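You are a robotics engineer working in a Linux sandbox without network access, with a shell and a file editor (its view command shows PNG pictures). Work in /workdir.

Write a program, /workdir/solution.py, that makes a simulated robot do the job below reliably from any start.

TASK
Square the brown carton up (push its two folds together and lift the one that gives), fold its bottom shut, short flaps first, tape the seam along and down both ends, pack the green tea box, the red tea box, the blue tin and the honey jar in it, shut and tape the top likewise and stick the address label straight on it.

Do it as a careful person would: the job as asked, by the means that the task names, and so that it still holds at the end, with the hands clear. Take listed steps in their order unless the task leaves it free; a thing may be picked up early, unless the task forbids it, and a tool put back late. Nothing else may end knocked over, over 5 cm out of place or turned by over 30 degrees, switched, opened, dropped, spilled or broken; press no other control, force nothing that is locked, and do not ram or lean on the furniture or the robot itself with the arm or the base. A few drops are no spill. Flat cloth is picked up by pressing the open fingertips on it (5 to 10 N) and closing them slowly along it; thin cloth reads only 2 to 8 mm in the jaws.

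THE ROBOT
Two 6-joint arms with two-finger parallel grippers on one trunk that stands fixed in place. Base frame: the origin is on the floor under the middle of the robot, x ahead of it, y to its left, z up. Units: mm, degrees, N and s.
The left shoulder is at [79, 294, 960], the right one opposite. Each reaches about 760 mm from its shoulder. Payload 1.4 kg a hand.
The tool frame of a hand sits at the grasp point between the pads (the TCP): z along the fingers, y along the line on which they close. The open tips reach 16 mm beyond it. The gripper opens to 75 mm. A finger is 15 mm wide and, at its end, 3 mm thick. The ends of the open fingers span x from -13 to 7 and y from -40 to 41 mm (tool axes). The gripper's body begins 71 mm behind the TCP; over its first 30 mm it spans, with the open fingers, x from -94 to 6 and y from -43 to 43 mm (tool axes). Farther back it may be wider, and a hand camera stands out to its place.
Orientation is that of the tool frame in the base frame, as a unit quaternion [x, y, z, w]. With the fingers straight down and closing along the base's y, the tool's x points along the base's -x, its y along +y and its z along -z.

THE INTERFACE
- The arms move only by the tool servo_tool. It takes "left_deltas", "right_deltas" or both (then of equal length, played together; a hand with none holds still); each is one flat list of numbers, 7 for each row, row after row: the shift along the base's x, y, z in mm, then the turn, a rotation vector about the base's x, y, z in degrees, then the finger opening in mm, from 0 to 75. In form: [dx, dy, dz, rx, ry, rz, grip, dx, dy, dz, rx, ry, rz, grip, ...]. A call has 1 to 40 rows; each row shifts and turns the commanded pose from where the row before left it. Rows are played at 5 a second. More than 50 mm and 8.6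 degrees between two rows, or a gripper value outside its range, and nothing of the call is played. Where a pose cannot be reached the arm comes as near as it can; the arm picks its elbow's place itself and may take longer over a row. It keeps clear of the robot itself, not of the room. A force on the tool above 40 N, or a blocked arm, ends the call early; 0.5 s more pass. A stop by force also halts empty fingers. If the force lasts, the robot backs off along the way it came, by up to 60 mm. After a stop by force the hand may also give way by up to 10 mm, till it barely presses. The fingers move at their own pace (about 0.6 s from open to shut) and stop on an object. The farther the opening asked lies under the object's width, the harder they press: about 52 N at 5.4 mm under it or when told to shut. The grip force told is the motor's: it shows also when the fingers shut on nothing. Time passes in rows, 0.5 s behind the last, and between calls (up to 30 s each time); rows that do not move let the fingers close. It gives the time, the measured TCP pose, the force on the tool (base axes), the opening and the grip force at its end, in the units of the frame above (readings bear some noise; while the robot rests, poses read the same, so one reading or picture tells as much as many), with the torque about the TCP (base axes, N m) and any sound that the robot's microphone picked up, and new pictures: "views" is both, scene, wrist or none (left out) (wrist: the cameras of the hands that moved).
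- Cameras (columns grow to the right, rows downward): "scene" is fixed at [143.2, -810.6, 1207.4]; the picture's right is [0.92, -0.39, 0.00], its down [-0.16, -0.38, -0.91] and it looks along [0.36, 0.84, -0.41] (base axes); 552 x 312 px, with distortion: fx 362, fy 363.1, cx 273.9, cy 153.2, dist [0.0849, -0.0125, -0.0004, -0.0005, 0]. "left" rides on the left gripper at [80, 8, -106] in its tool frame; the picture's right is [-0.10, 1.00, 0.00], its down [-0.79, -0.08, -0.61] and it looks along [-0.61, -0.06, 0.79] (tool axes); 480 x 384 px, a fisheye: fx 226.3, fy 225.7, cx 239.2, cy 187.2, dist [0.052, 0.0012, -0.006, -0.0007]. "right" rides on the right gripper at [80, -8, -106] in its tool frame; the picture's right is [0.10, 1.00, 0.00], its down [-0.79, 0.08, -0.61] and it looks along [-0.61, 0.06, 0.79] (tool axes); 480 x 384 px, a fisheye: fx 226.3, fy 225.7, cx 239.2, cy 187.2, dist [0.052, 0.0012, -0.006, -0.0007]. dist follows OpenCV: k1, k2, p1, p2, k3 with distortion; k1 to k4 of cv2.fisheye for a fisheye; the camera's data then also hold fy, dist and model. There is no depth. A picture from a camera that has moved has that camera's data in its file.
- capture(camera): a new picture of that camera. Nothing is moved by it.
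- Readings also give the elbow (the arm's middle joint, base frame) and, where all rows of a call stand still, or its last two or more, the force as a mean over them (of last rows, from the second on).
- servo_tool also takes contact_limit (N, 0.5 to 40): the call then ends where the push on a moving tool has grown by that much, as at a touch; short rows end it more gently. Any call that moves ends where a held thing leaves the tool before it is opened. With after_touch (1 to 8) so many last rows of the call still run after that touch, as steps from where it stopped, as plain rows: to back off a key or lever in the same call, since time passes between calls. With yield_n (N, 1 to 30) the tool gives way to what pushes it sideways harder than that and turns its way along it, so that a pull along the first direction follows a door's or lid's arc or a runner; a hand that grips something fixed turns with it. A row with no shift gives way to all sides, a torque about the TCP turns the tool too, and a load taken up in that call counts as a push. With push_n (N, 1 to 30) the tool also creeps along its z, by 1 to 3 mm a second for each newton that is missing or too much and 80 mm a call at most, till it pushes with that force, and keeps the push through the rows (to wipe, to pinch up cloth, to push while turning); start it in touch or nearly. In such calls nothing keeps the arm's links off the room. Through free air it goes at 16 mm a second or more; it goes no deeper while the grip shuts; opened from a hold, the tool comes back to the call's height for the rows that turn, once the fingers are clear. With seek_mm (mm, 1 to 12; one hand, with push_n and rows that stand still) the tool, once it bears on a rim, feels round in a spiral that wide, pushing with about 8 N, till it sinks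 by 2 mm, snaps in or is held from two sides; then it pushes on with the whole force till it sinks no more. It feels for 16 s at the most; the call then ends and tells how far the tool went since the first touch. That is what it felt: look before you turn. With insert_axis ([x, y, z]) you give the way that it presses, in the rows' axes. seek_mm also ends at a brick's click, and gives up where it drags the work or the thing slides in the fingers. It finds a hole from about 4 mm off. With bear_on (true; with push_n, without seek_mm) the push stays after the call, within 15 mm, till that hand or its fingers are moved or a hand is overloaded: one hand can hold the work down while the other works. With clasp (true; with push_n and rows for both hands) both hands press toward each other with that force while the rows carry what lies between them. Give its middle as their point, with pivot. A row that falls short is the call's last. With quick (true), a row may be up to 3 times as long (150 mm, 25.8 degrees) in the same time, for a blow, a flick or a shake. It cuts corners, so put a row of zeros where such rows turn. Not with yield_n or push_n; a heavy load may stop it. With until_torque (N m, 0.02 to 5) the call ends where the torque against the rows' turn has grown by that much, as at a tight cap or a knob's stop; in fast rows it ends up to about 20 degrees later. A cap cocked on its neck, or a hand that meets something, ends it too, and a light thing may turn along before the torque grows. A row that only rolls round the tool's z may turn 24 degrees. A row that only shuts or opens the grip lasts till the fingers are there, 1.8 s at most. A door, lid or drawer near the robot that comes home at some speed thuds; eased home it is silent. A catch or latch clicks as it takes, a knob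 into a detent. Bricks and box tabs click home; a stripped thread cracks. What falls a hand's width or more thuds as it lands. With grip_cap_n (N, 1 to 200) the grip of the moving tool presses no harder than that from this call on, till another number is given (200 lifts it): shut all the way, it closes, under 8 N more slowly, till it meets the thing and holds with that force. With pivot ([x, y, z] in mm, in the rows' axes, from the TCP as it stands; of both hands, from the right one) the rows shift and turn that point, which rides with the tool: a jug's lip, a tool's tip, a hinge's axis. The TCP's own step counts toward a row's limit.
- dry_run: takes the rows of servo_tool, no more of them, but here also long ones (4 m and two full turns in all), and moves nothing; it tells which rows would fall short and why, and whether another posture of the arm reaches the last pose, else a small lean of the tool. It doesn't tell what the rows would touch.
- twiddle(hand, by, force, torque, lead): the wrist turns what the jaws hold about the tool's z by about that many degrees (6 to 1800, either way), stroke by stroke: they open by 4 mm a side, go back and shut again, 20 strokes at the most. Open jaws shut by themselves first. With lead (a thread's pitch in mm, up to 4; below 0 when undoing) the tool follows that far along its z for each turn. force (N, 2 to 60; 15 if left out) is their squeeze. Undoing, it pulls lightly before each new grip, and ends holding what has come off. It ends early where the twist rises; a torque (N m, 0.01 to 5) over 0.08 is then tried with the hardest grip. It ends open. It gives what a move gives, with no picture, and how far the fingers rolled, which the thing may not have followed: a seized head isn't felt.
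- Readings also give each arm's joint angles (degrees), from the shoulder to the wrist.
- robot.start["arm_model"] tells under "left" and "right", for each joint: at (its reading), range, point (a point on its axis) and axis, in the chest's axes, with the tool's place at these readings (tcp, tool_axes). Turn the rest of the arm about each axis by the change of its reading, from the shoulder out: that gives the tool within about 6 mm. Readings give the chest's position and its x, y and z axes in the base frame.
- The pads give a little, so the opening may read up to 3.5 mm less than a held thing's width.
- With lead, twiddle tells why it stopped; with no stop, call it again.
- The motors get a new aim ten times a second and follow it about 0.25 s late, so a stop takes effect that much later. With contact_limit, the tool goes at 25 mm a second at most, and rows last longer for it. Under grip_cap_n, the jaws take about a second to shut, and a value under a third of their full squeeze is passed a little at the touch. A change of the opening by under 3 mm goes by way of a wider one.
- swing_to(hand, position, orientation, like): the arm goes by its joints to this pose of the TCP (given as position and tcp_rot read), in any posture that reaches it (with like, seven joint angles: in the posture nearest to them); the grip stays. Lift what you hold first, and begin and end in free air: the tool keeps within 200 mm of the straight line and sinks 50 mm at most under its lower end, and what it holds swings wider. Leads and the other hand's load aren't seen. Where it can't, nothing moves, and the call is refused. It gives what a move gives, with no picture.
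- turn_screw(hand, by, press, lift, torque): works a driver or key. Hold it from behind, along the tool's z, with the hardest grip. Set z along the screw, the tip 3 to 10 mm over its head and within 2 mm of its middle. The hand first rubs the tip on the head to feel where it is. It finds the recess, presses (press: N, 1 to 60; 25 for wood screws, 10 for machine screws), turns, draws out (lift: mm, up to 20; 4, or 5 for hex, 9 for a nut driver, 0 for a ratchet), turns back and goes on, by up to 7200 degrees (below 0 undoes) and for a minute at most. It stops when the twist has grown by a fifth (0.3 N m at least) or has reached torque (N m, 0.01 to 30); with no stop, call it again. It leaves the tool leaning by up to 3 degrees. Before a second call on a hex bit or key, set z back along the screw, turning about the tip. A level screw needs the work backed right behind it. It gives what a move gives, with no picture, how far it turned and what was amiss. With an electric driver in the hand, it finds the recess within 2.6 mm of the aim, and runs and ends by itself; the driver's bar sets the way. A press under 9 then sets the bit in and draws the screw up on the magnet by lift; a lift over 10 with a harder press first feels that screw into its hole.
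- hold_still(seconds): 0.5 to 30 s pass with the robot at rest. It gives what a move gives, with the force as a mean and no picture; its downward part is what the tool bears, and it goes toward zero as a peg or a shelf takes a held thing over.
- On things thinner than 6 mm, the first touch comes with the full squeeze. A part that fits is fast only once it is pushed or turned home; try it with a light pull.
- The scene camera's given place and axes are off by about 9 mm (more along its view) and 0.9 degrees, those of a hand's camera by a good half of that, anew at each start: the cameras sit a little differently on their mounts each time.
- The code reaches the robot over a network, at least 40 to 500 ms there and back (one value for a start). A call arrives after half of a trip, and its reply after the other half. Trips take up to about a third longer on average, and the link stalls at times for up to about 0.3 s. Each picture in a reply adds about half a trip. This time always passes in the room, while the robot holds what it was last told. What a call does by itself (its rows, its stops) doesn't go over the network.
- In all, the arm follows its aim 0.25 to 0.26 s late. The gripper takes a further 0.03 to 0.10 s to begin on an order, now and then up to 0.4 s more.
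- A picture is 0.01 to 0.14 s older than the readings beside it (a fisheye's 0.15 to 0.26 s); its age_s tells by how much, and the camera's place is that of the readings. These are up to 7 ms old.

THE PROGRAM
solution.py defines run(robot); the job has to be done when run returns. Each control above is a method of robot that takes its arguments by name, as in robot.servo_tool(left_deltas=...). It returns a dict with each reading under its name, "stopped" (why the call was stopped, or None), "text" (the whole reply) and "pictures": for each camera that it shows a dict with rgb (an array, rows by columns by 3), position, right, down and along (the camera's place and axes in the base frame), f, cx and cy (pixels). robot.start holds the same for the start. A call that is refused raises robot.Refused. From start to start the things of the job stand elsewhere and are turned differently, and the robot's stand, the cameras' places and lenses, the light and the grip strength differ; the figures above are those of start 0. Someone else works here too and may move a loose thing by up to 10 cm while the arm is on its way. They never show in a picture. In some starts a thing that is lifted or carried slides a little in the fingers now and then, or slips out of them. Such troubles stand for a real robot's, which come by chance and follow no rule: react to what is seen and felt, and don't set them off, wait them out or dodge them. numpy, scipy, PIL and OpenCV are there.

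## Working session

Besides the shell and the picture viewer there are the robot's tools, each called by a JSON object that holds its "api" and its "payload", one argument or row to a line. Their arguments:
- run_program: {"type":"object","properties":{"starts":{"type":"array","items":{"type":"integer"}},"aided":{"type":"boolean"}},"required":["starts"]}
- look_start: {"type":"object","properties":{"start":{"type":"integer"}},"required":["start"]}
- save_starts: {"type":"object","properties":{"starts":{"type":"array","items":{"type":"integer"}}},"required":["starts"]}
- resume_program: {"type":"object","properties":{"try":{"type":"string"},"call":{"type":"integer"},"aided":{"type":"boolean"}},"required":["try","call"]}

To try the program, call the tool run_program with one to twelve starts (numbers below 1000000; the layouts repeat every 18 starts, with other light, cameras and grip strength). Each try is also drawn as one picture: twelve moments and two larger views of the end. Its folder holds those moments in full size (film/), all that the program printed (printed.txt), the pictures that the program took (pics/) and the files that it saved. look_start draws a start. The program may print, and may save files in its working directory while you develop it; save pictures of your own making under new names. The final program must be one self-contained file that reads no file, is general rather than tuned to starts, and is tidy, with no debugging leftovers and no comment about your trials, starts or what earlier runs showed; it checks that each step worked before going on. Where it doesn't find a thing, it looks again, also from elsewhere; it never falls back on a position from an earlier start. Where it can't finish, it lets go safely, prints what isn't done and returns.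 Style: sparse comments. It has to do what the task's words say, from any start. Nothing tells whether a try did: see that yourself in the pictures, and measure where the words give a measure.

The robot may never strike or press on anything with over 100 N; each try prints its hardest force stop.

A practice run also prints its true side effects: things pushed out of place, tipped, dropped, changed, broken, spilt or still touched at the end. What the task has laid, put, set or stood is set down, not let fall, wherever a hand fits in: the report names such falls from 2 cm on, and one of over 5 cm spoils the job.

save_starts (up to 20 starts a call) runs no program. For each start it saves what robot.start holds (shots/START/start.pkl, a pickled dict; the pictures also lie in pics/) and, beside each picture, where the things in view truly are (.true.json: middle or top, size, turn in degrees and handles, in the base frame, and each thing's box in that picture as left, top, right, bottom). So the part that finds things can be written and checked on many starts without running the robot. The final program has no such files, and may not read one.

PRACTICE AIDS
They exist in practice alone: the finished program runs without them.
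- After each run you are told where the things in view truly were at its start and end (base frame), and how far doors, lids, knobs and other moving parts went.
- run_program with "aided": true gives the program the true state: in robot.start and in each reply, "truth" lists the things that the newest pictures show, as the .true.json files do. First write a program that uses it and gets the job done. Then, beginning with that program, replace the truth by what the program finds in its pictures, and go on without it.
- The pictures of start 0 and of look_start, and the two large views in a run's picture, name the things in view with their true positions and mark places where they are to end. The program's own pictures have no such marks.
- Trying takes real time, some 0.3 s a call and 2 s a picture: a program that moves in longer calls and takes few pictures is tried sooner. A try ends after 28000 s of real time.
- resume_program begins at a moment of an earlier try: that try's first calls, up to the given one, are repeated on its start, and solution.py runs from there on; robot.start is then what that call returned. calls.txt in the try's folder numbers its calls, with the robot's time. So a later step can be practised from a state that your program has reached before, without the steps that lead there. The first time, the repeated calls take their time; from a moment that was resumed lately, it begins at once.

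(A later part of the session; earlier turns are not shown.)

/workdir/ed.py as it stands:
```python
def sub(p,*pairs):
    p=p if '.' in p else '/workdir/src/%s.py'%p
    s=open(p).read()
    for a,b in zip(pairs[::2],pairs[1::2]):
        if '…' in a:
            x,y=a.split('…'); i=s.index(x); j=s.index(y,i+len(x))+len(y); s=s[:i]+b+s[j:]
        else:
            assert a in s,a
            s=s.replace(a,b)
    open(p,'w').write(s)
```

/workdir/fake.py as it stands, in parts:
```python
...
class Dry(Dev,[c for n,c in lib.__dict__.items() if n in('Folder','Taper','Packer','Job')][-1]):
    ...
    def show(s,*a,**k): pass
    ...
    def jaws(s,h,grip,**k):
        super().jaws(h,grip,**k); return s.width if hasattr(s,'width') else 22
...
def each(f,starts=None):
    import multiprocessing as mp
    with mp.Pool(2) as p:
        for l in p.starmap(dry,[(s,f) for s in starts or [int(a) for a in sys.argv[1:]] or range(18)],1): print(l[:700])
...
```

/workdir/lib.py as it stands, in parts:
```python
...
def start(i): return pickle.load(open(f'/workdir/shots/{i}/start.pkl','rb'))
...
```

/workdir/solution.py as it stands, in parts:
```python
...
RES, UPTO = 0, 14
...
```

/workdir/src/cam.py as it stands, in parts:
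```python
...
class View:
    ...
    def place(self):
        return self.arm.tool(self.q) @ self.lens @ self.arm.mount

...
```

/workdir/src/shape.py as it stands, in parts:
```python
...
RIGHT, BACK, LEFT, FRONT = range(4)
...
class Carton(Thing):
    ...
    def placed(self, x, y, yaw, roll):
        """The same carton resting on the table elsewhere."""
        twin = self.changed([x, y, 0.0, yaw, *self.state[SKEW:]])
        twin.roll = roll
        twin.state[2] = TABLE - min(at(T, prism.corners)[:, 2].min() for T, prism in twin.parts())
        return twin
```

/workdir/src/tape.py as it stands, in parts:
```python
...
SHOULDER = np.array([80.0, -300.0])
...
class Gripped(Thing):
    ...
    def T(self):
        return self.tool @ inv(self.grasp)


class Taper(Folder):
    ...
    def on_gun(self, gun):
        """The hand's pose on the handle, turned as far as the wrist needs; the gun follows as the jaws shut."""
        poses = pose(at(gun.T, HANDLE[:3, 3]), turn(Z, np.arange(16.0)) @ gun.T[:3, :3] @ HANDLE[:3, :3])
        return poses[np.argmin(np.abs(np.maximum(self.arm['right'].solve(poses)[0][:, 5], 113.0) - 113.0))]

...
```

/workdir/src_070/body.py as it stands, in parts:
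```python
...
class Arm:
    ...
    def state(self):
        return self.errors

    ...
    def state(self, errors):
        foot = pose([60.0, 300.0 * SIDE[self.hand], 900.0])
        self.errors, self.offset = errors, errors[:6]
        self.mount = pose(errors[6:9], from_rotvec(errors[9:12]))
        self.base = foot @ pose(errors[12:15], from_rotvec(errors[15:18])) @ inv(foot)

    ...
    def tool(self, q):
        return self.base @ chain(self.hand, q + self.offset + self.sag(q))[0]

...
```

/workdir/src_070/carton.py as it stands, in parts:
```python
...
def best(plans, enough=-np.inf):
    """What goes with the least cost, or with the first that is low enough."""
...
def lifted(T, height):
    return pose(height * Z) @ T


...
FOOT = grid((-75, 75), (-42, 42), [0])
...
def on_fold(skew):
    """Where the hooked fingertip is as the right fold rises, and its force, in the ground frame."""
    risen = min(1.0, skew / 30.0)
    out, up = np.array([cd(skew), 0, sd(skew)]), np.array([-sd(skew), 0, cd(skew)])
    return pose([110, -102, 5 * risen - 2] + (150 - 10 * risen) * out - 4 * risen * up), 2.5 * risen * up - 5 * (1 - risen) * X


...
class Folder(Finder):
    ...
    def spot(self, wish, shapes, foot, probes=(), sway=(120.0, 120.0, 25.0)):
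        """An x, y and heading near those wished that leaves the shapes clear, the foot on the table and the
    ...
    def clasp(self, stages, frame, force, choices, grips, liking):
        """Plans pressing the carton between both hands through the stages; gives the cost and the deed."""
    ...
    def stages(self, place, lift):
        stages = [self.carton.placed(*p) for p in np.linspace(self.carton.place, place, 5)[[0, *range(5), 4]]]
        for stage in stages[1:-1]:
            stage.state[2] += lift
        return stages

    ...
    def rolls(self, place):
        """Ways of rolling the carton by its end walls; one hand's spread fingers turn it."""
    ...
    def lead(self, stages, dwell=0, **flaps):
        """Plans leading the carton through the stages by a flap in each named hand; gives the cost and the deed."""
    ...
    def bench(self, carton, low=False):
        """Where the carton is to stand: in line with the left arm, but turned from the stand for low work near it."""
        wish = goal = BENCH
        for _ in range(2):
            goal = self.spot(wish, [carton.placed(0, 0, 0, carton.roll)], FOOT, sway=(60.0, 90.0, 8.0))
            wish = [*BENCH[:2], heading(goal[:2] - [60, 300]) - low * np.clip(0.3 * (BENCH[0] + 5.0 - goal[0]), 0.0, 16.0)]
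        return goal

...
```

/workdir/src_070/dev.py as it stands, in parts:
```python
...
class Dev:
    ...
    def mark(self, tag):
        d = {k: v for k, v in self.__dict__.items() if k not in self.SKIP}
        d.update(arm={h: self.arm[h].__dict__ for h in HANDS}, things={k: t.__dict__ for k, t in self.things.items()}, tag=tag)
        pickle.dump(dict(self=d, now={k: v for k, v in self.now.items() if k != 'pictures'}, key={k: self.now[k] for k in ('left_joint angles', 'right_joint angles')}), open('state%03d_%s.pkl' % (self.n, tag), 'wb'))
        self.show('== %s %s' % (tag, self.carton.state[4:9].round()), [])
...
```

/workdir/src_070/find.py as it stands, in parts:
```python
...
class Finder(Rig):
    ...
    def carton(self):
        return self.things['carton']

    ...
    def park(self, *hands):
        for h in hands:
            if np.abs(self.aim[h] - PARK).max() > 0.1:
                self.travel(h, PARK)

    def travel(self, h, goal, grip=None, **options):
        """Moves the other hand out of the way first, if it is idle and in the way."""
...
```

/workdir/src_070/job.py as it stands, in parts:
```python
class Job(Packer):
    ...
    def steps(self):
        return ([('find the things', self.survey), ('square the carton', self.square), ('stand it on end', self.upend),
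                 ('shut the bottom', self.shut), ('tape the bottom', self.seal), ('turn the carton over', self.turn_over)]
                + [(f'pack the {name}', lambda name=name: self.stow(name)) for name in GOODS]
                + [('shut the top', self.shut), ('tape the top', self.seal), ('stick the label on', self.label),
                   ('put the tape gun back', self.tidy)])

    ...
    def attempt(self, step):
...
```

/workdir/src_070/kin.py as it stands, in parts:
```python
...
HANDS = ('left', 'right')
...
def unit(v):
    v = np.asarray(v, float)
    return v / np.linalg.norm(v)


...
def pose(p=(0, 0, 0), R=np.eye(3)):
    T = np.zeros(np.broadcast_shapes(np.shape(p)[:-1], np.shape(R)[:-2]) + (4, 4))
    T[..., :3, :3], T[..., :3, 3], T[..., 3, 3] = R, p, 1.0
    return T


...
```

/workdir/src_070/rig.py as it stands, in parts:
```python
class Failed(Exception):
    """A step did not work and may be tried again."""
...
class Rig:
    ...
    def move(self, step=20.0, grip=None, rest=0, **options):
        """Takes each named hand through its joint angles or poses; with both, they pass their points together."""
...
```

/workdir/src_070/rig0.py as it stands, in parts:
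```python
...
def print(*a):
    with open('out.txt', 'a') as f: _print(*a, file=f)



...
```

```bash
cd /workdir && cp -r src src_071 && cat > t.py <<'E'
from ed import sub
sub('body','(-80, -62, 12)])','(-84, -65, 12)])')
sub('carton',"F @ pose(14 * X) @ on_fold(0)[0]","F @ pose(24 * X) @ on_fold(0)[0]",
"marks = [(F @ pose(8 * (a < 90) * X) @ on_fold(a)[0], -2 * R[:, 0], []) for a in (0, 30, 60, 90, 130)]",
"marks = [(F @ pose(out * X) @ on_fold(a)[0], -2 * R[:, 0], []) for a, out in ((0, 14), (30, 8), (60, 8), (90, 0), (130, 0))]",
'''    def rolls(self, place):
        """Ways of rolling the carton by its end walls; one hand's spread fingers turn it."""''',
'''    def carries(self, place, lift):
        """Ways of carrying the carton by its end walls; one hand's spread fingers roll it."""''',
"self.clasp(self.stages(place, 18.0), frame, 4.5","self.clasp(self.stages(place, lift), frame, 4.5",
"ways += self.rolls(goal)","ways += self.carries(goal, 18.0)",
"""                best((self.lead(stages, **{h: k}) for h in HANDS for k in (BACK, FRONT)), 1.5)()
""","""                leads = (self.lead(stages, **{h: k}) for h in HANDS for k in (BACK, FRONT))
                gaping = self.carton.state[[5 + BACK, 5 + FRONT]].sum() < 86.0
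                best(leads if gaping else self.carries([*goal, 0.0], 12.0), 1.5)()
""")
sub('tape','''def find_gun(''','''def above(T, height):
    """Higher than the pose, but no farther from the right shoulder."""
    return pose([*height / 6.0 * unit(SHOULDER - T[:2, 3]), height]) @ T


def find_gun(''',
"pose([0 * Z, 80 * Z]) @ self.on_gun(gun))[1].min() > 2.0","pose([0 * Z, 65 * Z]) @ self.on_gun(gun))[1].min() > 2.0",
"for up in (0, 80)]","for up in (0, 95)]",
"self.travel('right', lifted(self.on_gun(self.things['tape gun']), 60.0), 65.0)","self.travel('right', above(self.on_gun(self.things['tape gun']), 60.0), 65.0)",
"self.travel('right', lifted(T, 60.0), 65.0)","self.travel('right', above(T, 60.0), 65.0)",
"self.move(10.0, right=lifted(T, 80.0))","self.move(10.0, right=above(T, 80.0))",
"self.travel('right', lifted(T, 60.0), step=25.0)","self.travel('right', above(T, 60.0), step=25.0)",
"self.move(right=lifted(T, 60.0))","self.move(right=above(T, 60.0))")
sub('job',"""        with suppress(*self.troubles):
            self.park('left')
""","""        with suppress(*self.troubles):
            self.move(12.0, left=lifted(self.tool('left'), 50.0))
        with suppress(*self.troubles):
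            self.park('left')
""","for tries_left in (2, 1, 0):","for tries_left in (3, 2, 1, 0):","tries_left < 2 and","tries_left < 3 and")
E
python3 t.py; grep -n "rolls(" src/*.py; cat src/pack.py
cat > t3.py <<'E'
from fake import *
def f(g):
    g.why=2.5
    for k,(n,s) in enumerate(g.steps()[1:]):
        s()
        if k in (0,): lib.print(k,g.carton.place[:3].round())
each(f)
E
(timeout 3000 python3 t3.py > t3.out 2>&1 &)
```

```text
PAD = np.array([-3.0, 0.0, 4.0])
HOLD = 27.0
BERTHS = dict(zip(GOODS, [(-4, 42), (-4, -26), (73, 38), (72, -28)]))
NIPS = np.array([pose(-24 * sd(slant) * Y, turn(Z, slant) @ axes(X, c * Y)) @ pose(-TIP) for slant in range(-70, 41, 10) for c in (1, -1)])


def grasps(options):
    """Tool poses on one of the goods, each from a heading, a sideways lean and a pitch."""
    return tips(turn(Z, options[..., 0]) @ turn(X, options[..., 1]) @ turn(Y, -options[..., 2]) @ axes(-Z, -X), PAD)


def over(thing, up):
    """Where one of the goods is held when lifted so high; above the others it is drawn in a little, for reach."""
    return pose([-0.8 * max(0.0, up - 34.0), 0.0, HOLD + up]) @ thing.T


def breadth(name):
    return np.ptp(SHAPES[name][0].corners[:, 1])


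class Packer(Taper):
    """Fills and labels the carton."""

    load = lost = None

    def picking(self, h, name, pitch, leeway):
        options = grid(range(0, 360, 180 if 'box' in name else 10), range(-20, 21, 10), pitch + np.arange(-leeway, leeway + 1, 5))
        marks = [(over(self.things[name], up), 0 * Z, []) for up in (0, 34, 60)]
        return self.stance(h, marks, breadth(name) + 16, grasps(options),
                           lambda R: np.abs(options[:, 1]) / 10 + ((options[:, 2] - pitch) / leeway) ** 2, without=(name,))

    def pick(self, stance, name):
        """Lifts one of the goods, unless a last look shows that it has been moved."""
        h, above = stance.hand, lambda up: stance(over(thing, up))
        thing = self.things[name]
        stance.approach(above(60.0))
        if not self.unmoved(h, name):
            return False
        thing = self.things[name]
        self.move(**{h: above(60.0)})
        self.settle(**{h: above(34.0)})
        self.move(8.0, **{h: above(0.0)})
        held = abs(self.jaws(h, 0.0, grip_cap_n=30.0) - breadth(name)) < 7.0
        self.show('%s %.1f' % (name, self.now[h + '_opening']), [])
        if held:
            self.arm[h].hold([(*stance.point + 7 * Z, 42 if 'box' in name else 32)], 1.2, stance.point)
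            self.load = stance, self.things.pop(name)
        else:
            self.jaws(h, stance.grip)
        self.move(10.0, **{h: above(60.0)})
        return held

    def put(self, stance, name, frames):
        """Sets the held thing down by way of the frames, lowest first."""
        h = stance.hand
        stance.grip = 0.0
        stance.approach(stance(frames[-1]))
        if not self.holds(h):
            raise Failed(f'the {name} has slipped')
        self.move(12.0, **{h: [stance(T) for T in frames[:0:-1]]})
        self.settle(**{h: stance(frames[1])})
        self.move(6.0, **{h: stance(lifted(frames[0], -2.0))})
        self.arm[h].hold()
        self.move(**{h: stance(frames[0])})
        self.show('set %s' % stance.lag(frames[0]), [])
        if not self.holds(h):
            raise Failed(f'the {name} has slipped')
        self.jaws(h, breadth(name) + 8.0, grip_cap_n=200.0)
        self.load = None
        self.move(5.0, **{h: stance(frames[1])})
        self.move(15.0, **{h: [stance(T) for T in frames[2:]]})

    def put_back(self):
        """Returns what was picked up to its place; if it has slipped, it lies somewhere on the way."""
        stance, thing = self.load
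        h = stance.hand
        if self.holds(h):
            self.put(stance, thing.name, [over(thing, up) for up in (0, 25, 60)])
        else:
            thing.state[:2] += 0.3 * (self.tool(h)[:2, 3] - thing.state[:2])
            self.lost = thing
            self.arm[h].hold()
            self.jaws(h, 0.0, grip_cap_n=200.0)
        self.things[thing.name], self.load = thing, None

    def regain(self, thing):
        """Looks for what has slipped, in the carton and else on the table."""
        T = self.carton.T
        inside = thing.changed([*T[:2, 3], TABLE + 2 * BOARD, self.carton.state[3]])
        views = [self.look('right', inside.state[:3], 340.0, Z + lean * T[:3, 1]) for lean in (0.12, -0.12)]
        taken = [at(T, [*berth, 0])[:2] for name, berth in BERTHS.items() if name not in self.things]
        score = search(views, inside, *[range(-110, 111, 4)] * 2, range(0, 180, 10), 4.0, taken)
        if score > 0.3 and np.all(np.abs(at(inv(T), inside.state[:3])[:2]) < [LENGTH / 2, WIDTH / 2]):
            del self.things[thing.name]
        else:
            self.review([thing], HANDS, distance=300.0)
        self.lost = None

    def relay(self, name, pitch):
        """The left hand sets a thing down where the right can take it."""
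        stance = self.picking('left', name, 20, 40)
        if self.pick(stance, name):
            y = stance.G[:3, 1]
            stance.G = pose(R=turn(np.cross(y, Z), -np.degrees(np.arcsin(y[2])))) @ stance.G
            thing = self.load[1].changed([0, 0, TABLE, -heading(-stance.G[:3, 0])])
            probes = [(h, lifted(T, up)[None], breadth(name) + 16, 0 * Z) for up in (HOLD, HOLD + 60) for h, T in
                      (('left', thing.T @ stance.G), ('right', lifted(grasps(np.array([180, 0, pitch])), TABLE)))]
            x, y, yaw = self.spot([330, 30, -50], [thing], grid((-30, 30), (-20, 20), [0]), probes, (150.0, 150.0, 50.0))
            thing.state += [x, y, 0, yaw]
            self.put(stance, name, [over(thing, up) for up in (0, 25, 60)])
            self.things[name] = thing
        self.park('left')

    def stowing(self, name):
        """How to set a thing down in its berth; the hand leans from the wall, so that it lands on its inner edge."""
        T, (x, y), plans = self.carton.T, BERTHS[name], []
        shaft = [box(T @ spun(Z, 90 * k), [half, -170, -50], [half + 60, 170, 127]) for k, half in enumerate([110, 75] * 2)]
        for lean in np.sign(y) * np.array([0, 7, 14, 20]):
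            edge = np.sign(y) * breadth(name) / 2 * Y
            berth = T @ pose([x, y, BOARD - HEIGHT / 2] - edge, turn(X, lean)) @ pose(edge + HOLD * Z)
            frames = [pose(up * Z - min(0.4, up / 150) * y * T[:3, 1]) @ berth for up in (0, 45, 100, 150, 210)]
            frames[1] = lifted(berth, 45)
            stance = self.stance('right', [(F, 0 * Z, shaft) for F in frames], breadth(name) - 8,
                                 grasps(grid((0, 180), [0], range(-10, 51, 5))), lambda R: 1 + R[:, 2, 2], without=('carton', name))
            plans.append((stance.cost + abs(lean) / 20, stance, frames))
        return min(plans, key=lambda plan: plan[0])[1:]

    def stow(self, name):
        if self.lost:
            self.regain(self.lost)
        for _ in range(8):
            if name not in self.things:
                return self.inspect()
            berth, frames = self.stowing(name)
            pitch = np.degrees(np.arcsin(-berth.G[2, 0]))
            stance = self.picking('right', name, pitch, 10)
            if stance.cost > 2.0:
                self.park('right')
                self.relay(name, pitch)
                continue
            self.park('left')
            if self.pick(stance, name):
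                self.put(berth, name, frames)
        raise Failed(f'the {name} is not packed')

    def nipped(self, feeder):
        """Whether the label is felt in the fingers or at least no longer shows on the feeder."""
        view = self.view('left')
        bed = sample(view.rgb, view.project(at(feeder.T, grid((-25, 0, 25), (-35, -10, 15), [75]))))
        self.show('nip %.2f %.2f' % (self.now['left_opening'], likeness(bed, WHITE).mean()), [])
        return self.now['left_opening'] > 0.0 or likeness(bed, WHITE).mean() < 0.2

    def label(self):
        self.park('right')
        feeder, carton = self.review([self.things['label feeder']], ['left']), self.carton
        laid = [carton.T @ pose([x, -26, LID + up], turn(Y, dip)) for x, up, dip in
                ((-42, 70, 4), (-42, 50, 4), (-38, 32, 8), (-42, 10, 24), (-90, 15, 24))]
        plans = []
        for dip in (4, 14, 24):
            taken = feeder.T @ pose([0, -68, 75], turn(Z, 90)) @ pose([(-30, 0, 0), (0, 0, 0), (-32, 0, 1), (-48, 0, 28), (-50, 0, 75)], turn(Y, dip))
            marks = [(T, 0 * Z, feeder.boxes()[:1] + carton.boxes()) for T in taken] + [(T, 0 * Z, []) for T in laid]
            plans.append((self.stance('left', marks, 12, NIPS, lambda R: 2 - 2 * R[:, 0, 2] + dip / 30, without=('label feeder', 'carton')), taken))
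        nip, taken = min(plans, key=lambda plan: plan[0].cost)
        nip.grip = 24.0
        nip.approach(nip(taken[0] @ pose(-12 * X)), nip(taken[0]))
        self.move(8.0, left=nip(taken[1]))
        self.jaws('left', 0.0)
        self.move(5.0, left=[nip(T) for T in taken[2:]], views='wrist', rest=2)
        if not self.nipped(feeder):
            raise Failed('the label is not in the hand')
        self.arm['left'].hold([(*at(inv(nip.G), [x, y, -0.3 * x]), 22) for x in (25, 80) for y in (-20, 20)])
        self.travel('left', nip(laid[0]), step=20.0)
        self.settle(left=nip(laid[1]))
        self.arm['left'].hold()
        self.move(5.0, left=[nip(T) for T in laid[2:4]])
        dabs = carton.T @ pose(grid((42, 0, -42), [-26], [LID + 1]))
        dab = self.stance('right', [(T, -6 * Z, carton.boxes()) for T in dabs], 30, FLATS, lambda R: 2 + 2 * R[:, 2, 2],
                          rivals=[self.shape('left'), None])
        dab.approach(dab(lifted(dabs[0], 25.0)))
        for k, T in enumerate(dabs):
            self.move(8.0, right=[dab(lifted(T, 15.0)), dab(T), dab(T, -6 * Z)])
            if k == 0:
                self.jaws('left', 10.0)
                self.move(5.0, left=nip(laid[4]))
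                self.park('left')
            self.move(10.0, right=[dab(T), dab(lifted(T, 20.0))])
        label = self.review([Thing('label', [*at(carton.T, [0, -26, LID + 1]), carton.state[3]])], ['right'])
        self.show('label %s %.1f' % (at(inv(carton.T), label.state[:3]), label.state[3] - carton.state[3]), [])
        if abs(wrap(label.state[3] - self.inspect().state[3], 90.0)) > 8.0:
            raise Unfinished('the label is crooked')
```

```bash
cd /workdir && for d in runs/06[5-9]_* runs/071_start53 runs/071_start76; do grep -H -B1 -A1 -E "thud|left the|slip" $d/out.txt | sed 's/runs\///; s/\/out.txt//' | cut -c1-190; done | head -60; cat t3.out
```

```text
065_start26:#364 ['stopped in row 3 (right hand): the held thing left the tool; the commanded pose is now the measured one']
065_start26-EXC Failed('a move was cut short') run:1962 seal:1603 tape:1570 approach:1948 approach:651 travel:936 travel:796 move:710 play:1955 play:727
066_start26-#481 t1193 honey jar 45.1 dC[-1 1 -4][-0 -0 0] lw90
066_start26:#482 ['stopped in row 7 (right hand): the held thing left the tool; the commanded pose is now the measured one']
066_start26-#484 TROUBLE a move was cut short <lambda>:1845 stow:1786 pick:1694 move:710 play:727
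066_start40-#587 t1446 honey jar 45.1 dC[-0 2 -2][-0 -0 -0] rw91
066_start40:#588 ['stopped in row 7 (left hand): the held thing left the tool; the commanded pose is now the measured one']
066_start40-#590 TROUBLE a move was cut short <lambda>:1845 stow:1783 relay:1746 pick:1694 move:710 play:727
--
066_start40-#788 t1936 44 63 [-2.2 2.1 -0.6] [-68 2 2] dC[2 -12 -1][-0 0 4] bt35 ft45 lt94 lw90 rt87
066_start40:#789 ['stopped in row 11 (left hand): the held thing left the tool; the commanded pose is now the measured one']
066_start40-#789 MOVED green tea box [-15 11 0]
069_start23-#257 t648 grasp 0.83 [-1.3 1.3 1.2 1.3] dC[-2 -4 -2][0 0 0] bb90 fb90 lb93 lw90 rb90
069_start23:#258 ['heard: thud']
069_start23:#259 ['stopped in row 1 (right hand): the held thing left the tool; the commanded pose is now the measured one']
069_start23-#261 TROUBLE a move was cut short seal:1710 tape:1668 settle:770 move:715 play:732
069_start24-#354 t818 == s4 [90 87 52 92 48] dC[-1 -1 0][0 0 0] bb52 fb48 lb92 lw90 rb87
069_start24:#378 ['stopped in row 29 (right hand): the held thing left the tool; the commanded pose is now the measured one']
069_start24-#380 TROUBLE a move was cut short seal:1710 tape:1665 travel:947 travel:807 move:715 play:732
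069_start28-#448 t1171 honey jar 45.1 dC[-1 1 -3][0 0 0] lw90
069_start28:#449 ['stopped in row 7 (left hand): the held thing left the tool; the commanded pose is now the measured one']
069_start28-#451 TROUBLE a move was cut short <lambda>:1935 stow:1859 relay:1822 pick:1770 move:715 play:732
069_start34-#669 t1606 -128 4 [1.8 2.4 0.3] [3 -6 -8]
069_start34:#675 ['stopped in row 3 (right hand): the held thing left the tool; the commanded pose is now the measured one']
069_start34-#677 TROUBLE a move was cut short seal:1710 tape:1690 leave_gun:1598 settle:762 move:715 play:732
069_start65-why pick l 28.3 0:room60=-2.0
069_start65:#422 ['heard: thud, thud, thud, thud']
069_start65-#422 SLID green tea box [-12 -24 44] [640 -18 502]
071_start53-#555 t1355 gun 0.80 [462 -584 740 19 0 0]
071_start53:#578 ['stopped in row 10 (right hand): the held thing left the tool; the commanded pose is now the measured one']
071_start53-#580 TROUBLE a move was cut short seal:1904 tape:1858 travel:1036 travel:896 move:804 play:821
071_start76-#757 MOVED tape gun [-31 -11 8]
071_start76:#759 ['stopped in row 28 (right hand): the held thing left the tool; the commanded pose is now the measured one']
071_start76-#759 MOVED tape gun [-67 -134 -137]grep: runs/067_start40/out.txt: No such file or directory
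grep: runs/068_start26/out.txt: No such file or directory
```

```bash
cd /workdir && cat > exp/drop3.py <<'E'


class G(Dev, Job):
    gauged = shoved = ()
    def trouble(self, e):
        import traceback
        print('#%d TROUBLE %s %s' % (self.n, str(e)[:120], ' '.join('%s:%d' % (t.name, t.lineno) for t in traceback.extract_tb(e.__traceback__)[1:])))
    def gauge_gun(self):
        if self.done not in self.gauged:
            self.gauged += (self.done,)
            if self.done == 11 and self.when:
                self.jaws('right', 45.0); self.jaws('right', 0.0)
            raise Failed('forced')
        return super().gauge_gun()
    def align(self, low):
        if self.done in self.gauged and self.done not in self.shoved:
            self.shoved += (self.done,)
            self.show('BEFORE %s %s %s' % (self.carton.place.round(), self.bench(self.carton).round(), self.carton.state[5:9].round()), [])
            best(self.carries([*self.spot(self.carton.place[:3] + [10, -35, (-10, 10, 0)[self.when]], [self.carton.placed(0, 0, 0, 0)], FOOT), 0.0], 12.0))()
            self.show('SHOVED %s' % self.carton.place.round(), [])
            super().align(low)
            self.show('ALIGNED %s' % self.carton.place.round(), [])
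        else:
            super().align(low)

@guarded
def run(robot):
    g = G(robot, RES)
    if not RES: g.when = int(np.sum(robot.start['pictures']['scene']['rgb'], dtype=np.int64)) % 3
    for k, (name, step) in enumerate(g.steps()):
        if k < getattr(g, 'done', 0): continue
        g.attempt(step); g.done = k + 1; g.mark('s%d' % (k + 1))
        if g.done == UPTO: break
E
while pgrep -f t3.py >/dev/null; do sleep 10; [ $((SECONDS)) -gt 560 ] && break; done; cat t3.out
```

```text
(no output)
```

```bash
cd /workdir && which pgrep; ps aux | grep t3.py | head; cat t3.out
```

```text
/sbin/pgrep
agent    15975  0.0  0.0   7696  3188 ?        S    14:22   0:00 timeout 3000 python3 t3.py
agent    16114  0.0  0.0   4320  2696 ?        S    14:27   0:00 grep t3.py
```

```bash
cd /workdir && timeout 570 tail --pid=15977 -f /dev/null; cat t3.out
```

```text
0 cpu99 t1179 0 [ 459. -105. -85.]; put r 3.0 0:carton49=0.1
1 cpu92 t1121 0 [ 440. -215. -95.]; put r 3.0 0:carton49=0.1
2 cpu98 t1182 0 [ 396. -235. -100.]; put r 3.0 0:carton49=0.1; pick l 5.8 2:room26=-0.2; put l 5.8 2:room26=-0.2
3 cpu92 t1204 pin l 3.5; 0 [ 461. -105. -77.]; put r 2.9 0:carton49=0.1
4 cpu89 t1215 0 [ 388. -170. -102.]; put r 2.9 0:carton49=0.1; put r 3.9 1:carton15=-0.1; twist l 3.0 4:carton25=0.1
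5 cpu96 t1216 0 [428. -85. -87.]; put r 3.0 0:carton49=0.1
6 cpu82 t1158 0 [ 412. -116. -97.]; put r 3.0 0:carton49=0.1
7 cpu76 t1149 0 [ 453. -201. -95.]; put r 2.9 0:carton49=0.1
8 cpu92 t1197 0 [ 511. -140. -88.]; put r 3.4 0:carton49=0.1
9 cpu102 t1258 0 [ 385. -288. -104.]; deed l 3.7 6:room14=-0.1; put r 2.9 0:carton49=0.1
10 cpu95 t1186 0 [ 410. -197. -93.]; put r 3.0 0:carton49=0.1
11 cpu97 t1284 0 [ 534. -287. -97.]; put r 2.6 0:carton49=0.2
12 cpu90 t1143 0 [ 411. -223. -89.]; put r 3.0 0:carton49=0.1
13 cpu92 t1214 0 [485. -81. -94.]; put r 2.9 0:carton49=0.1
14 cpu93 t1176 0 [ 492. -206. -92.]; put r 3.0 0:carton49=0.1
15 cpu99 t1197 0 [ 476. -225. -112.]; put r 3.0 0:carton49=0.1
16 cpu83 t1153 0 [ 449. -233. -100.]; put r 2.9 0:carton49=0.1
17 cpu82 t1182 0 [ 440. -152. -75.]; put r 3.0 0:carton49=0.1
```

```bash
cd /workdir && ./mk 0 14 exp/drop3.py
```

```text
14:38:02
```

{"api": "run_program", "payload": {
  "starts": [92,93,94,96,98,99,100,101,102,103,105,106],
  "aided": true
}}

```text
start 92: the program ran to its end; ended at 1236 s after 466 calls; force stops 0; side effects: none; picture: runs/072_start92/film.png
truly, at the start (base frame, mm): brown carton middle [339.0, -205.0, 742.0], turned -90.0 degrees; green tea box middle [265.0, 30.0, 760.0], turned 63.0 degrees; brown carton inside top [294.0, -205.0, 818.0], turned -90.0 degrees; red tea box middle [258.0, 168.0, 760.0], turned -179.0 degrees; blue tin middle [379.0, 20.0, 760.0], turned -56.0 degrees; honey jar middle [513.0, -66.0, 760.0], turned -116.0 degrees; address label middle [484.0, 60.0, 815.0], turned -90.0 degrees; brown carton left wall middle [339.0, -170.0, 748.0], turned to 2.0 degrees (shut 90.0, open 0.0); brown carton left bottom flap middle [254.0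, -170.0, 748.0], turned to 0.0 degrees (shut 90.0, open 0.0); brown carton left top flap middle [424.0, -170.0, 748.0], turned to 0.0 degrees (shut 90.0, open 0.0); brown carton front bottom flap middle [250.0, -205.0, 742.0], turned to 0.0 degrees (shut 90.0, open 0.0); brown carton front top flap middle [428.0, -205.0, 742.0], turned to 0.0 degrees (shut 90.0, open 0.0); label feeder middle [510.0, 60.0, 777.0], turned -90.0 degrees; brown carton back wall middle [339.0, -355.0, 751.0], turned to 178.0 degrees (shut 90.0, open 0.0); brown carton back bottom flap middle [250.0, -355.0, 751.0], turned to 0.0 degrees (shut 90.0, open 0.0); brown carton back top flap middle [428.0, -355.0, 751.0], turned to 0.0 degrees (shut 90.0, open 0.0)
truly, at the end (base frame, mm): brown carton middle [472.0, -128.0, 792.0], turned -55.0 degrees; green tea box middle [211.0, 42.0, 760.0], turned 59.0 degrees; brown carton inside top [409.0, -172.0, 748.0], turned -55.0 degrees; red tea box middle [258.0, 168.0, 760.0], turned -179.0 degrees; blue tin middle [379.0, 20.0, 760.0], turned -56.0 degrees; honey jar middle [513.0, -66.0, 760.0], turned -116.0 degrees; address label middle [484.0, 60.0, 815.0], turned -90.0 degrees; brown carton back top flap middle [346.0, -215.0, 881.0], turned to 1.2 degrees (shut 90.0, open 0.0); brown carton right top flap middle [472.0, -264.0, 877.0], turned to -0.0 degrees (shut 90.0, open 0.0); brown carton back wall middle [346.0, -216.0, 792.0], turned to 90.2 degrees (shut 90.0, open 0.0); brown carton right wall middle [472.0, -264.0, 792.0], turned to 89.8 degrees (shut 90.0, open 0.0); red tape gun middle [378.0, -619.0, 769.0], turned 10.0 degrees; brown carton front top flap middle [471.0, -129.0, 881.0], turned to 0.9 degrees (shut 90.0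, open 0.0); brown carton right bottom flap middle [450.0, -233.0, 746.0], turned to 89.9 degrees (shut 90.0, open 0.0); brown carton back bottom flap middle [377.0, -194.0, 742.0], turned to 90.1 degrees (shut 90.0, open 0.0); brown carton left top flap middle [345.0, -80.0, 877.0], turned to 0.0 degrees (shut 90.0, open 0.0)
truly, parts that move: brown carton left wall turns from 90 (shut) to 0 (open) degrees: 2 at the start, 2 to 130.9 on the way, 89.8 at the end; brown carton left bottom flap turns from 90 (shut) to 0 (open) degrees: 0 at the start, 0 to 155.4 on the way, 91.2 at the end; brown carton left top flap turns from 90 (shut) to 0 (open) degrees: 0 at the start, 0 to 0 on the way, 0 at the end; brown carton front bottom flap turns from 90 (shut) to 0 (open) degrees: 0 at the start, -1.6 to 90.3 on the way, 90.2 at the end; brown carton front top flap turns from 90 (shut) to 0 (open) degrees: 0 at the start, -8.3 to 1.4 on the way, 0.9 at the end; brown carton back wall turns from 90 (shut) to 0 (open) degrees: 178 at the start, 49.1 to 178 on the way, 90.2 at the end; brown carton back bottom flap turns from 90 (shut) to 0 (open) degrees: 0 at the start, -9.3 to 90.3 on the way, 90.1 at the end; brown carton back top flap turns from 90 (shut) to 0 (open) degrees: 0 at the start, -0.1 to 1.8 on the way, 1.2 at the end

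start 93: the program ran to its end; ended at 2634 s after 1015 calls; force stops 0; side effects: none; picture: runs/072_start93/film.png
truly, at the start (base frame, mm): brown carton middle [424.0, -136.0, 742.0], turned -66.0 degrees; green tea box middle [374.0, 121.0, 760.0], turned -60.0 degrees; brown carton inside top [383.0, -154.0, 818.0], turned -66.0 degrees; red tea box middle [573.0, 281.0, 760.0], turned -131.0 degrees; blue tin middle [476.0, 160.0, 760.0], turned 101.0 degrees; honey jar middle [478.0, 323.0, 760.0], turned 65.0 degrees; address label middle [615.0, 108.0, 815.0], turned -81.0 degrees; brown carton left bottom flap middle [332.0, -139.0, 748.0], turned to 0.0 degrees (shut 90.0, open 0.0); brown carton front bottom flap middle [343.0, -173.0, 742.0], turned to 0.0 degrees (shut 90.0, open 0.0); brown carton left wall middle [409.0, -104.0, 748.0], turned to 2.0 degrees (shut 90.0, open 0.0); brown carton left top flap middle [487.0, -69.0, 748.0], turned to 0.0 degrees (shut 90.0, open 0.0); brown carton back bottom flap middle [405.0, -309.0, 751.0], turned to 0.0 degrees (shut 90.0, open 0.0); brown carton front top flap middle [505.0, -99.0, 742.0], turned to 0.0 degrees (shut 90.0, open 0.0); brown carton back wall middle [486.0, -272.0, 751.0], turned to 178.0 degrees (shut 90.0, open 0.0); brown carton right bottom flap middle [423.0, -340.0, 744.0], turned to -0.0 degrees (shut 90.0, open 0.0); brown carton right wall middle [500.0, -305.0, 744.0], turned to 2.0 degrees (shut 90.0, open 0.0)
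truly, at the end (base frame, mm): brown carton middle [471.0, -120.0, 792.0], turned -52.0 degrees; address label middle [394.0, -187.0, 845.0], turned -142.0 degrees; brown carton right top flap middle [455.0, -226.0, 839.0], turned to 89.9 degrees (shut 90.0, open 0.0); brown carton back top flap middle [380.0, -191.0, 843.0], turned to 90.0 degrees (shut 90.0, open 0.0); brown carton back wall middle [350.0, -214.0, 792.0], turned to 90.2 degrees (shut 90.0, open 0.0); brown carton right wall middle [479.0, -256.0, 792.0], turned to 89.8 degrees (shut 90.0, open 0.0); red tape gun middle [519.0, -462.0, 769.0], turned 23.0 degrees; brown carton front top flap middle [441.0, -144.0, 843.0], turned to 90.2 degrees (shut 90.0, open 0.0); brown carton left top flap middle [366.0, -109.0, 838.0], turned to 92.3 degrees (shut 90.0, open 0.0); brown carton back bottom flap middle [380.0, -191.0, 742.0], turned to 90.0 degrees (shut 90.0, open 0.0); brown carton left wall middle [342.0, -79.0, 792.0], turned to 89.8 degrees (shut 90.0, open 0.0)
truly, parts that move: brown carton left bottom flap turns from 90 (shut) to 0 (open) degrees: 0 at the start, 0 to 152.3 on the way, 89.7 at the end; brown carton front bottom flap turns from 90 (shut) to 0 (open) degrees: 0 at the start, -1.3 to 90.3 on the way, 90 at the end; brown carton left wall turns from 90 (shut) to 0 (open) degrees: 2 at the start, 2 to 130.7 on the way, 89.8 at the end; brown carton left top flap turns from 90 (shut) to 0 (open) degrees: 0 at the start, 0 to 153.3 on the way, 92.3 at the end; brown carton back bottom flap turns from 90 (shut) to 0 (open) degrees: 0 at the start, -10.9 to 90.3 on the way, 90 at the end; brown carton front top flap turns from 90 (shut) to 0 (open) degrees: 0 at the start,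 -9.8 to 90.3 on the way, 90.2 at the end; brown carton back wall turns from 90 (shut) to 0 (open) degrees: 178 at the start, 49.3 to 178 on the way, 90.2 at the end; brown carton right bottom flap turns from 90 (shut) to 0 (open) degrees: -0 at the start, -0.1 to 100.6 on the way, 89.7 at the end

start 94: the program ran to its end; ended at 2205 s after 967 calls; force stops 0; side effects: none; picture: runs/072_start94/film.png
truly, at the start (base frame, mm): brown carton middle [288.0, -143.0, 742.0], turned -72.0 degrees; green tea box middle [371.0, 51.0, 760.0], turned 12.0 degrees; brown carton inside top [246.0, -156.0, 818.0], turned -72.0 degrees; red tea box middle [265.0, 202.0, 760.0], turned -172.0 degrees; blue tin middle [397.0, 150.0, 760.0], turned 157.0 degrees; honey jar middle [342.0, 324.0, 760.0], turned -33.0 degrees; address label middle [536.0, 156.0, 815.0], turned -96.0 degrees; brown carton left wall middle [277.0, -109.0, 748.0], turned to 2.0 degrees (shut 90.0, open 0.0); brown carton left top flap middle [358.0, -83.0, 748.0], turned to 0.0 degrees (shut 90.0, open 0.0); brown carton left bottom flap middle [197.0, -136.0, 748.0], turned to 0.0 degrees (shut 90.0, open 0.0); brown carton front top flap middle [373.0, -115.0, 742.0], turned to 0.0 degrees (shut 90.0, open 0.0); brown carton front bottom flap middle [204.0, -170.0, 742.0], turned to 0.0 degrees (shut 90.0, open 0.0); label feeder middle [561.0, 153.0, 777.0], turned -96.0 degrees; brown carton back wall middle [335.0, -285.0, 751.0], turned to 178.0 degrees (shut 90.0, open 0.0); brown carton back top flap middle [420.0, -257.0, 751.0], turned to 0.0 degrees (shut 90.0, open 0.0); brown carton back bottom flap middle [251.0, -313.0, 751.0], turned to 0.0 degrees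 (shut 90.0, open 0.0)
truly, at the end (base frame, mm): brown carton middle [431.0, -127.0, 792.0], turned -56.0 degrees; address label middle [354.0, -186.0, 845.0], turned -144.0 degrees; brown carton right top flap middle [408.0, -232.0, 839.0], turned to 89.9 degrees (shut 90.0, open 0.0); red tape gun middle [362.0, -554.0, 769.0], turned 17.0 degrees; brown carton back top flap middle [335.0, -192.0, 843.0], turned to 90.2 degrees (shut 90.0, open 0.0); brown carton right wall middle [430.0, -263.0, 792.0], turned to 89.8 degrees (shut 90.0, open 0.0); brown carton back wall middle [304.0, -214.0, 792.0], turned to 90.2 degrees (shut 90.0, open 0.0); brown carton front top flap middle [399.0, -149.0, 843.0], turned to 90.2 degrees (shut 90.0, open 0.0); brown carton left top flap middle [326.0, -109.0, 836.0], turned to 94.0 degrees (shut 90.0, open 0.0); brown carton left wall middle [305.0, -78.0, 792.0], turned to 89.8 degrees (shut 90.0, open 0.0); carton leaflet middle [620.0, -157.0, 873.0], turned -98.0 degrees
truly, parts that move: brown carton left wall turns from 90 (shut) to 0 (open) degrees: 2 at the start, 2 to 131.6 on the way, 89.8 at the end; brown carton left top flap turns from 90 (shut) to 0 (open) degrees: 0 at the start, 0 to 156.2 on the way, 94 at the end; brown carton left bottom flap turns from 90 (shut) to 0 (open) degrees: 0 at the start, 0 to 154.5 on the way, 89.7 at the end; brown carton front top flap turns from 90 (shut) to 0 (open) degrees: 0 at the start, -29.7 to 90.3 on the way, 90.2 at the end; brown carton front bottom flap turns from 90 (shut) to 0 (open) degrees: 0 at the start, -1.9 to 90.3 on the way, 89.9 at the end; brown carton back wall turns from 90 (shut) to 0 (open) degrees: 178 at the start, 48.4 to 178 on the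 way, 90.2 at the end; brown carton back top flap turns from 90 (shut) to 0 (open) degrees: 0 at the start, -2.5 to 90.3 on the way, 90.2 at the end; brown carton back bottom flap turns from 90 (shut) to 0 (open) degrees: 0 at the start, -9.5 to 90.3 on the way, 90 at the end

start 96: the program ran to its end; ended at 2171 s after 821 calls; force stops 0; side effects: none; picture: runs/072_start96/film.png
truly, at the start (base frame, mm): brown carton middle [343.0, -116.0, 742.0], turned -94.0 degrees; green tea box middle [424.0, 91.0, 760.0], turned 62.0 degrees; brown carton inside top [299.0, -112.0, 818.0], turned -94.0 degrees; red tea box middle [299.0, 158.0, 760.0], turned 25.0 degrees; blue tin middle [367.0, 287.0, 760.0], turned 7.0 degrees; honey jar middle [281.0, 68.0, 760.0], turned -1.0 degrees; address label middle [549.0, 156.0, 815.0], turned -120.0 degrees; brown carton left wall middle [346.0, -81.0, 748.0], turned to 2.0 degrees (shut 90.0, open 0.0); brown carton left bottom flap middle [261.0, -74.0, 748.0], turned to 0.0 degrees (shut 90.0, open 0.0); brown carton front bottom flap middle [254.0, -109.0, 742.0], turned to 0.0 degrees (shut 90.0, open 0.0); brown carton left top flap middle [430.0, -87.0, 748.0], turned to 0.0 degrees (shut 90.0, open 0.0); brown carton front top flap middle [432.0, -122.0, 742.0], turned to 0.0 degrees (shut 90.0, open 0.0); brown carton back wall middle [332.0, -265.0, 751.0], turned to 178.0 degrees (shut 90.0, open 0.0); brown carton back bottom flap middle [243.0, -258.0, 751.0], turned to 0.0 degrees (shut 90.0, open 0.0); brown carton back top flap middle [420.0, -272.0, 751.0], turned to 0.0 degrees (shut 90.0, open 0.0); brown carton right wall middle [329.0, -300.0, 744.0], turned to 2.0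 degrees (shut 90.0, open 0.0)
truly, at the end (base frame, mm): brown carton middle [477.0, -122.0, 792.0], turned -54.0 degrees; address label middle [394.0, -189.0, 845.0], turned -144.0 degrees; red tape gun middle [413.0, -459.0, 769.0], turned 20.0 degrees; brown carton right top flap middle [458.0, -228.0, 839.0], turned to 89.9 degrees (shut 90.0, open 0.0); brown carton back top flap middle [384.0, -191.0, 843.0], turned to 90.0 degrees (shut 90.0, open 0.0); brown carton back wall middle [353.0, -213.0, 792.0], turned to 90.4 degrees (shut 90.0, open 0.0); brown carton right wall middle [480.0, -259.0, 792.0], turned to 89.6 degrees (shut 90.0, open 0.0); brown carton front top flap middle [446.0, -145.0, 843.0], turned to 90.2 degrees (shut 90.0, open 0.0); brown carton left top flap middle [372.0, -108.0, 837.0], turned to 92.5 degrees (shut 90.0, open 0.0); brown carton left wall middle [349.0, -77.0, 792.0], turned to 89.6 degrees (shut 90.0, open 0.0); label feeder middle [572.0, 143.0, 777.0], turned -120.0 degrees
truly, parts that move: brown carton left wall turns from 90 (shut) to 0 (open) degrees: 2 at the start, 2 to 130.7 on the way, 89.6 at the end; brown carton left bottom flap turns from 90 (shut) to 0 (open) degrees: 0 at the start, 0 to 153 on the way, 89.7 at the end; brown carton front bottom flap turns from 90 (shut) to 0 (open) degrees: 0 at the start, -2.8 to 90.3 on the way, 90 at the end; brown carton left top flap turns from 90 (shut) to 0 (open) degrees: 0 at the start, 0 to 153.5 on the way, 92.5 at the end; brown carton front top flap turns from 90 (shut) to 0 (open) degrees: 0 at the start, -10.6 to 90.3 on the way, 90.2 at the end; brown carton back wall turns from 90 (shut) to 0 (open) degrees: 178 at the start, 49.3 to 178 on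 the way, 90.4 at the end; brown carton back bottom flap turns from 90 (shut) to 0 (open) degrees: 0 at the start, -9.3 to 90.3 on the way, 90 at the end; brown carton back top flap turns from 90 (shut) to 0 (open) degrees: 0 at the start, -1.1 to 90.3 on the way, 90 at the end

start 98: the program ran to its end; ended at 1546 s after 639 calls; force stops 0; side effects: black tea was dropped, not set down; blue tin was let fall 11 cm into its place; picture: runs/072_start98/film.png
truly, at the start (base frame, mm): brown carton middle [441.0, -114.0, 742.0], turned -85.0 degrees; green tea box middle [541.0, 236.0, 760.0], turned -21.0 degrees; brown carton inside top [396.0, -118.0, 818.0], turned -85.0 degrees; red tea box middle [454.0, 88.0, 760.0], turned -79.0 degrees; blue tin middle [591.0, 51.0, 760.0], turned 122.0 degrees; honey jar middle [435.0, 220.0, 760.0], turned -70.0 degrees; address label middle [727.0, 74.0, 815.0], turned -114.0 degrees; brown carton left bottom flap middle [353.0, -86.0, 748.0], turned to 0.0 degrees (shut 90.0, open 0.0); brown carton front bottom flap middle [352.0, -122.0, 742.0], turned to 0.0 degrees (shut 90.0, open 0.0); brown carton left wall middle [437.0, -79.0, 748.0], turned to 2.0 degrees (shut 90.0, open 0.0); brown carton back bottom flap middle [366.0, -271.0, 751.0], turned to 0.0 degrees (shut 90.0, open 0.0); brown carton right bottom flap middle [373.0, -305.0, 744.0], turned to -0.0 degrees (shut 90.0, open 0.0); brown carton back wall middle [454.0, -263.0, 751.0], turned to 178.0 degrees (shut 90.0, open 0.0); brown carton left top flap middle [522.0, -71.0, 748.0], turned to 0.0 degrees (shut 90.0, open 0.0); brown carton right wall middle [457.0, -298.0, 744.0], turned to 2.0 degrees (shut 90.0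, open 0.0); brown carton front top flap middle [529.0, -105.0, 742.0], turned to 0.0 degrees (shut 90.0, open 0.0)
truly, at the end (base frame, mm): brown carton middle [509.0, -121.0, 792.0], turned -49.0 degrees; red tea box middle [428.0, -180.0, 766.0], turned -48.0 degrees; blue tin middle [555.0, 64.0, 769.0], turned 150.0 degrees; honey jar middle [435.0, 220.0, 760.0], turned -70.0 degrees; address label middle [727.0, 74.0, 815.0], turned -114.0 degrees; brown carton back top flap middle [394.0, -223.0, 881.0], turned to -0.1 degrees (shut 90.0, open 0.0); brown carton right top flap middle [525.0, -256.0, 877.0], turned to -0.0 degrees (shut 90.0, open 0.0); brown carton back wall middle [394.0, -223.0, 792.0], turned to 90.3 degrees (shut 90.0, open 0.0); brown carton right wall middle [525.0, -256.0, 792.0], turned to 89.7 degrees (shut 90.0, open 0.0); brown carton left top flap middle [377.0, -88.0, 877.0], turned to 0.0 degrees (shut 90.0, open 0.0); red tape gun middle [560.0, -568.0, 769.0], turned 27.0 degrees; brown carton front top flap middle [509.0, -120.0, 881.0], turned to -1.1 degrees (shut 90.0, open 0.0); brown carton back bottom flap middle [422.0, -198.0, 742.0], turned to 90.0 degrees (shut 90.0, open 0.0); brown carton left wall middle [377.0, -88.0, 792.0], turned to 89.7 degrees (shut 90.0, open 0.0)
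truly, parts that move: brown carton left bottom flap turns from 90 (shut) to 0 (open) degrees: 0 at the start, 0 to 152.5 on the way, 89.7 at the end; brown carton front bottom flap turns from 90 (shut) to 0 (open) degrees: 0 at the start, -1.8 to 90.3 on the way, 90 at the end; brown carton left wall turns from 90 (shut) to 0 (open) degrees: 2 at the start, 2 to 130.6 on the way, 89.7 at the end; brown carton back bottom flap turns from 90 (shut) to 0 (open) degrees: 0 at the start, -7.7 to 90.3 on the way, 90 at the end; brown carton right bottom flap turns from 90 (shut) to 0 (open) degrees: -0 at the start, -0 to 100.5 on the way, 89.7 at the end; brown carton back wall turns from 90 (shut) to 0 (open) degrees: 178 at the start, 49.4 to 178 on the way, 90.3 at the end; brown carton left top flap turns from 90 (shut) to 0 (open) degrees: 0 at the start, 0 to 0 on the way, 0 at the end; brown carton right wall turns from 90 (shut) to 0 (open) degrees: 2 at the start, 2 to 130.6 on the way, 89.7 at the end

start 99: the program ran to its end; ended at 2301 s after 896 calls; force stops 0; side effects: none; picture: runs/072_start99/film.png
truly, at the start (base frame, mm): brown carton middle [372.0, -291.0, 742.0], turned -84.0 degrees; green tea box middle [369.0, 155.0, 760.0], turned 95.0 degrees; brown carton inside top [328.0, -296.0, 818.0], turned -84.0 degrees; red tea box middle [249.0, 121.0, 760.0], turned 86.0 degrees; blue tin middle [282.0, 29.0, 760.0], turned 179.0 degrees; honey jar middle [264.0, -61.0, 760.0], turned -51.0 degrees; address label middle [409.0, -50.0, 815.0], turned -112.0 degrees; brown carton left bottom flap middle [284.0, -266.0, 748.0], turned to 0.0 degrees (shut 90.0, open 0.0); brown carton left wall middle [368.0,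 -256.0, 748.0], turned to 2.0 degrees (shut 90.0, open 0.0); brown carton front bottom flap middle [284.0, -301.0, 742.0], turned to 0.0 degrees (shut 90.0, open 0.0); label feeder middle [433.0, -60.0, 777.0], turned -112.0 degrees; brown carton left top flap middle [453.0, -247.0, 748.0], turned to 0.0 degrees (shut 90.0, open 0.0); brown carton front top flap middle [460.0, -281.0, 742.0], turned to 0.0 degrees (shut 90.0, open 0.0); brown carton back bottom flap middle [301.0, -450.0, 751.0], turned to 0.0 degrees (shut 90.0, open 0.0); brown carton back wall middle [389.0, -440.0, 751.0], turned to 178.0 degrees (shut 90.0, open 0.0); brown carton right bottom flap middle [309.0, -485.0, 744.0], turned to -0.0 degrees (shut 90.0, open 0.0)
truly, at the end (base frame, mm): brown carton middle [453.0, -228.0, 792.0], turned -61.0 degrees; address label middle [368.0, -278.0, 845.0], turned -151.0 degrees; brown carton right top flap middle [422.0, -331.0, 839.0], turned to 89.9 degrees (shut 90.0, open 0.0); brown carton back top flap middle [353.0, -286.0, 843.0], turned to 90.2 degrees (shut 90.0, open 0.0); brown carton right wall middle [440.0, -364.0, 792.0], turned to 89.3 degrees (shut 90.0, open 0.0); brown carton back wall middle [319.0, -304.0, 792.0], turned to 90.7 degrees (shut 90.0, open 0.0); brown carton front top flap middle [420.0, -247.0, 843.0], turned to 90.2 degrees (shut 90.0, open 0.0); brown carton left top flap middle [351.0, -202.0, 837.0], turned to 92.6 degrees (shut 90.0, open 0.0); red tape gun middle [349.0, -637.0, 769.0], turned 3.0 degrees; brown carton left wall middle [332.0, -168.0, 792.0], turned to 89.3 degrees (shut 90.0, open 0.0); carton leaflet middle [632.0, -368.0, 873.0], turned -91.0 degrees
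truly, parts that move: brown carton left bottom flap turns from 90 (shut) to 0 (open) degrees: 0 at the start, 0 to 152.5 on the way, 89.7 at the end; brown carton left wall turns from 90 (shut) to 0 (open) degrees: 2 at the start, 2 to 128.4 on the way, 89.3 at the end; brown carton front bottom flap turns from 90 (shut) to 0 (open) degrees: 0 at the start, -2.5 to 90.3 on the way, 90 at the end; brown carton left top flap turns from 90 (shut) to 0 (open) degrees: 0 at the start, 0 to 153.5 on the way, 92.6 at the end; brown carton front top flap turns from 90 (shut) to 0 (open) degrees: 0 at the start, -2.9 to 90.3 on the way, 90.2 at the end; brown carton back bottom flap turns from 90 (shut) to 0 (open) degrees: 0 at the start, -8.1 to 90.3 on the way, 90 at the end; brown carton back wall turns from 90 (shut) to 0 (open) degrees: 178 at the start, 51.6 to 178 on the way, 90.7 at the end; brown carton right bottom flap turns from 90 (shut) to 0 (open) degrees: -0 at the start, -0 to 100.1 on the way, 89.7 at the end

start 100: the program ran to its end; ended at 2281 s after 1009 calls; force stops 0; side effects: none; picture: runs/072_start100/film.png
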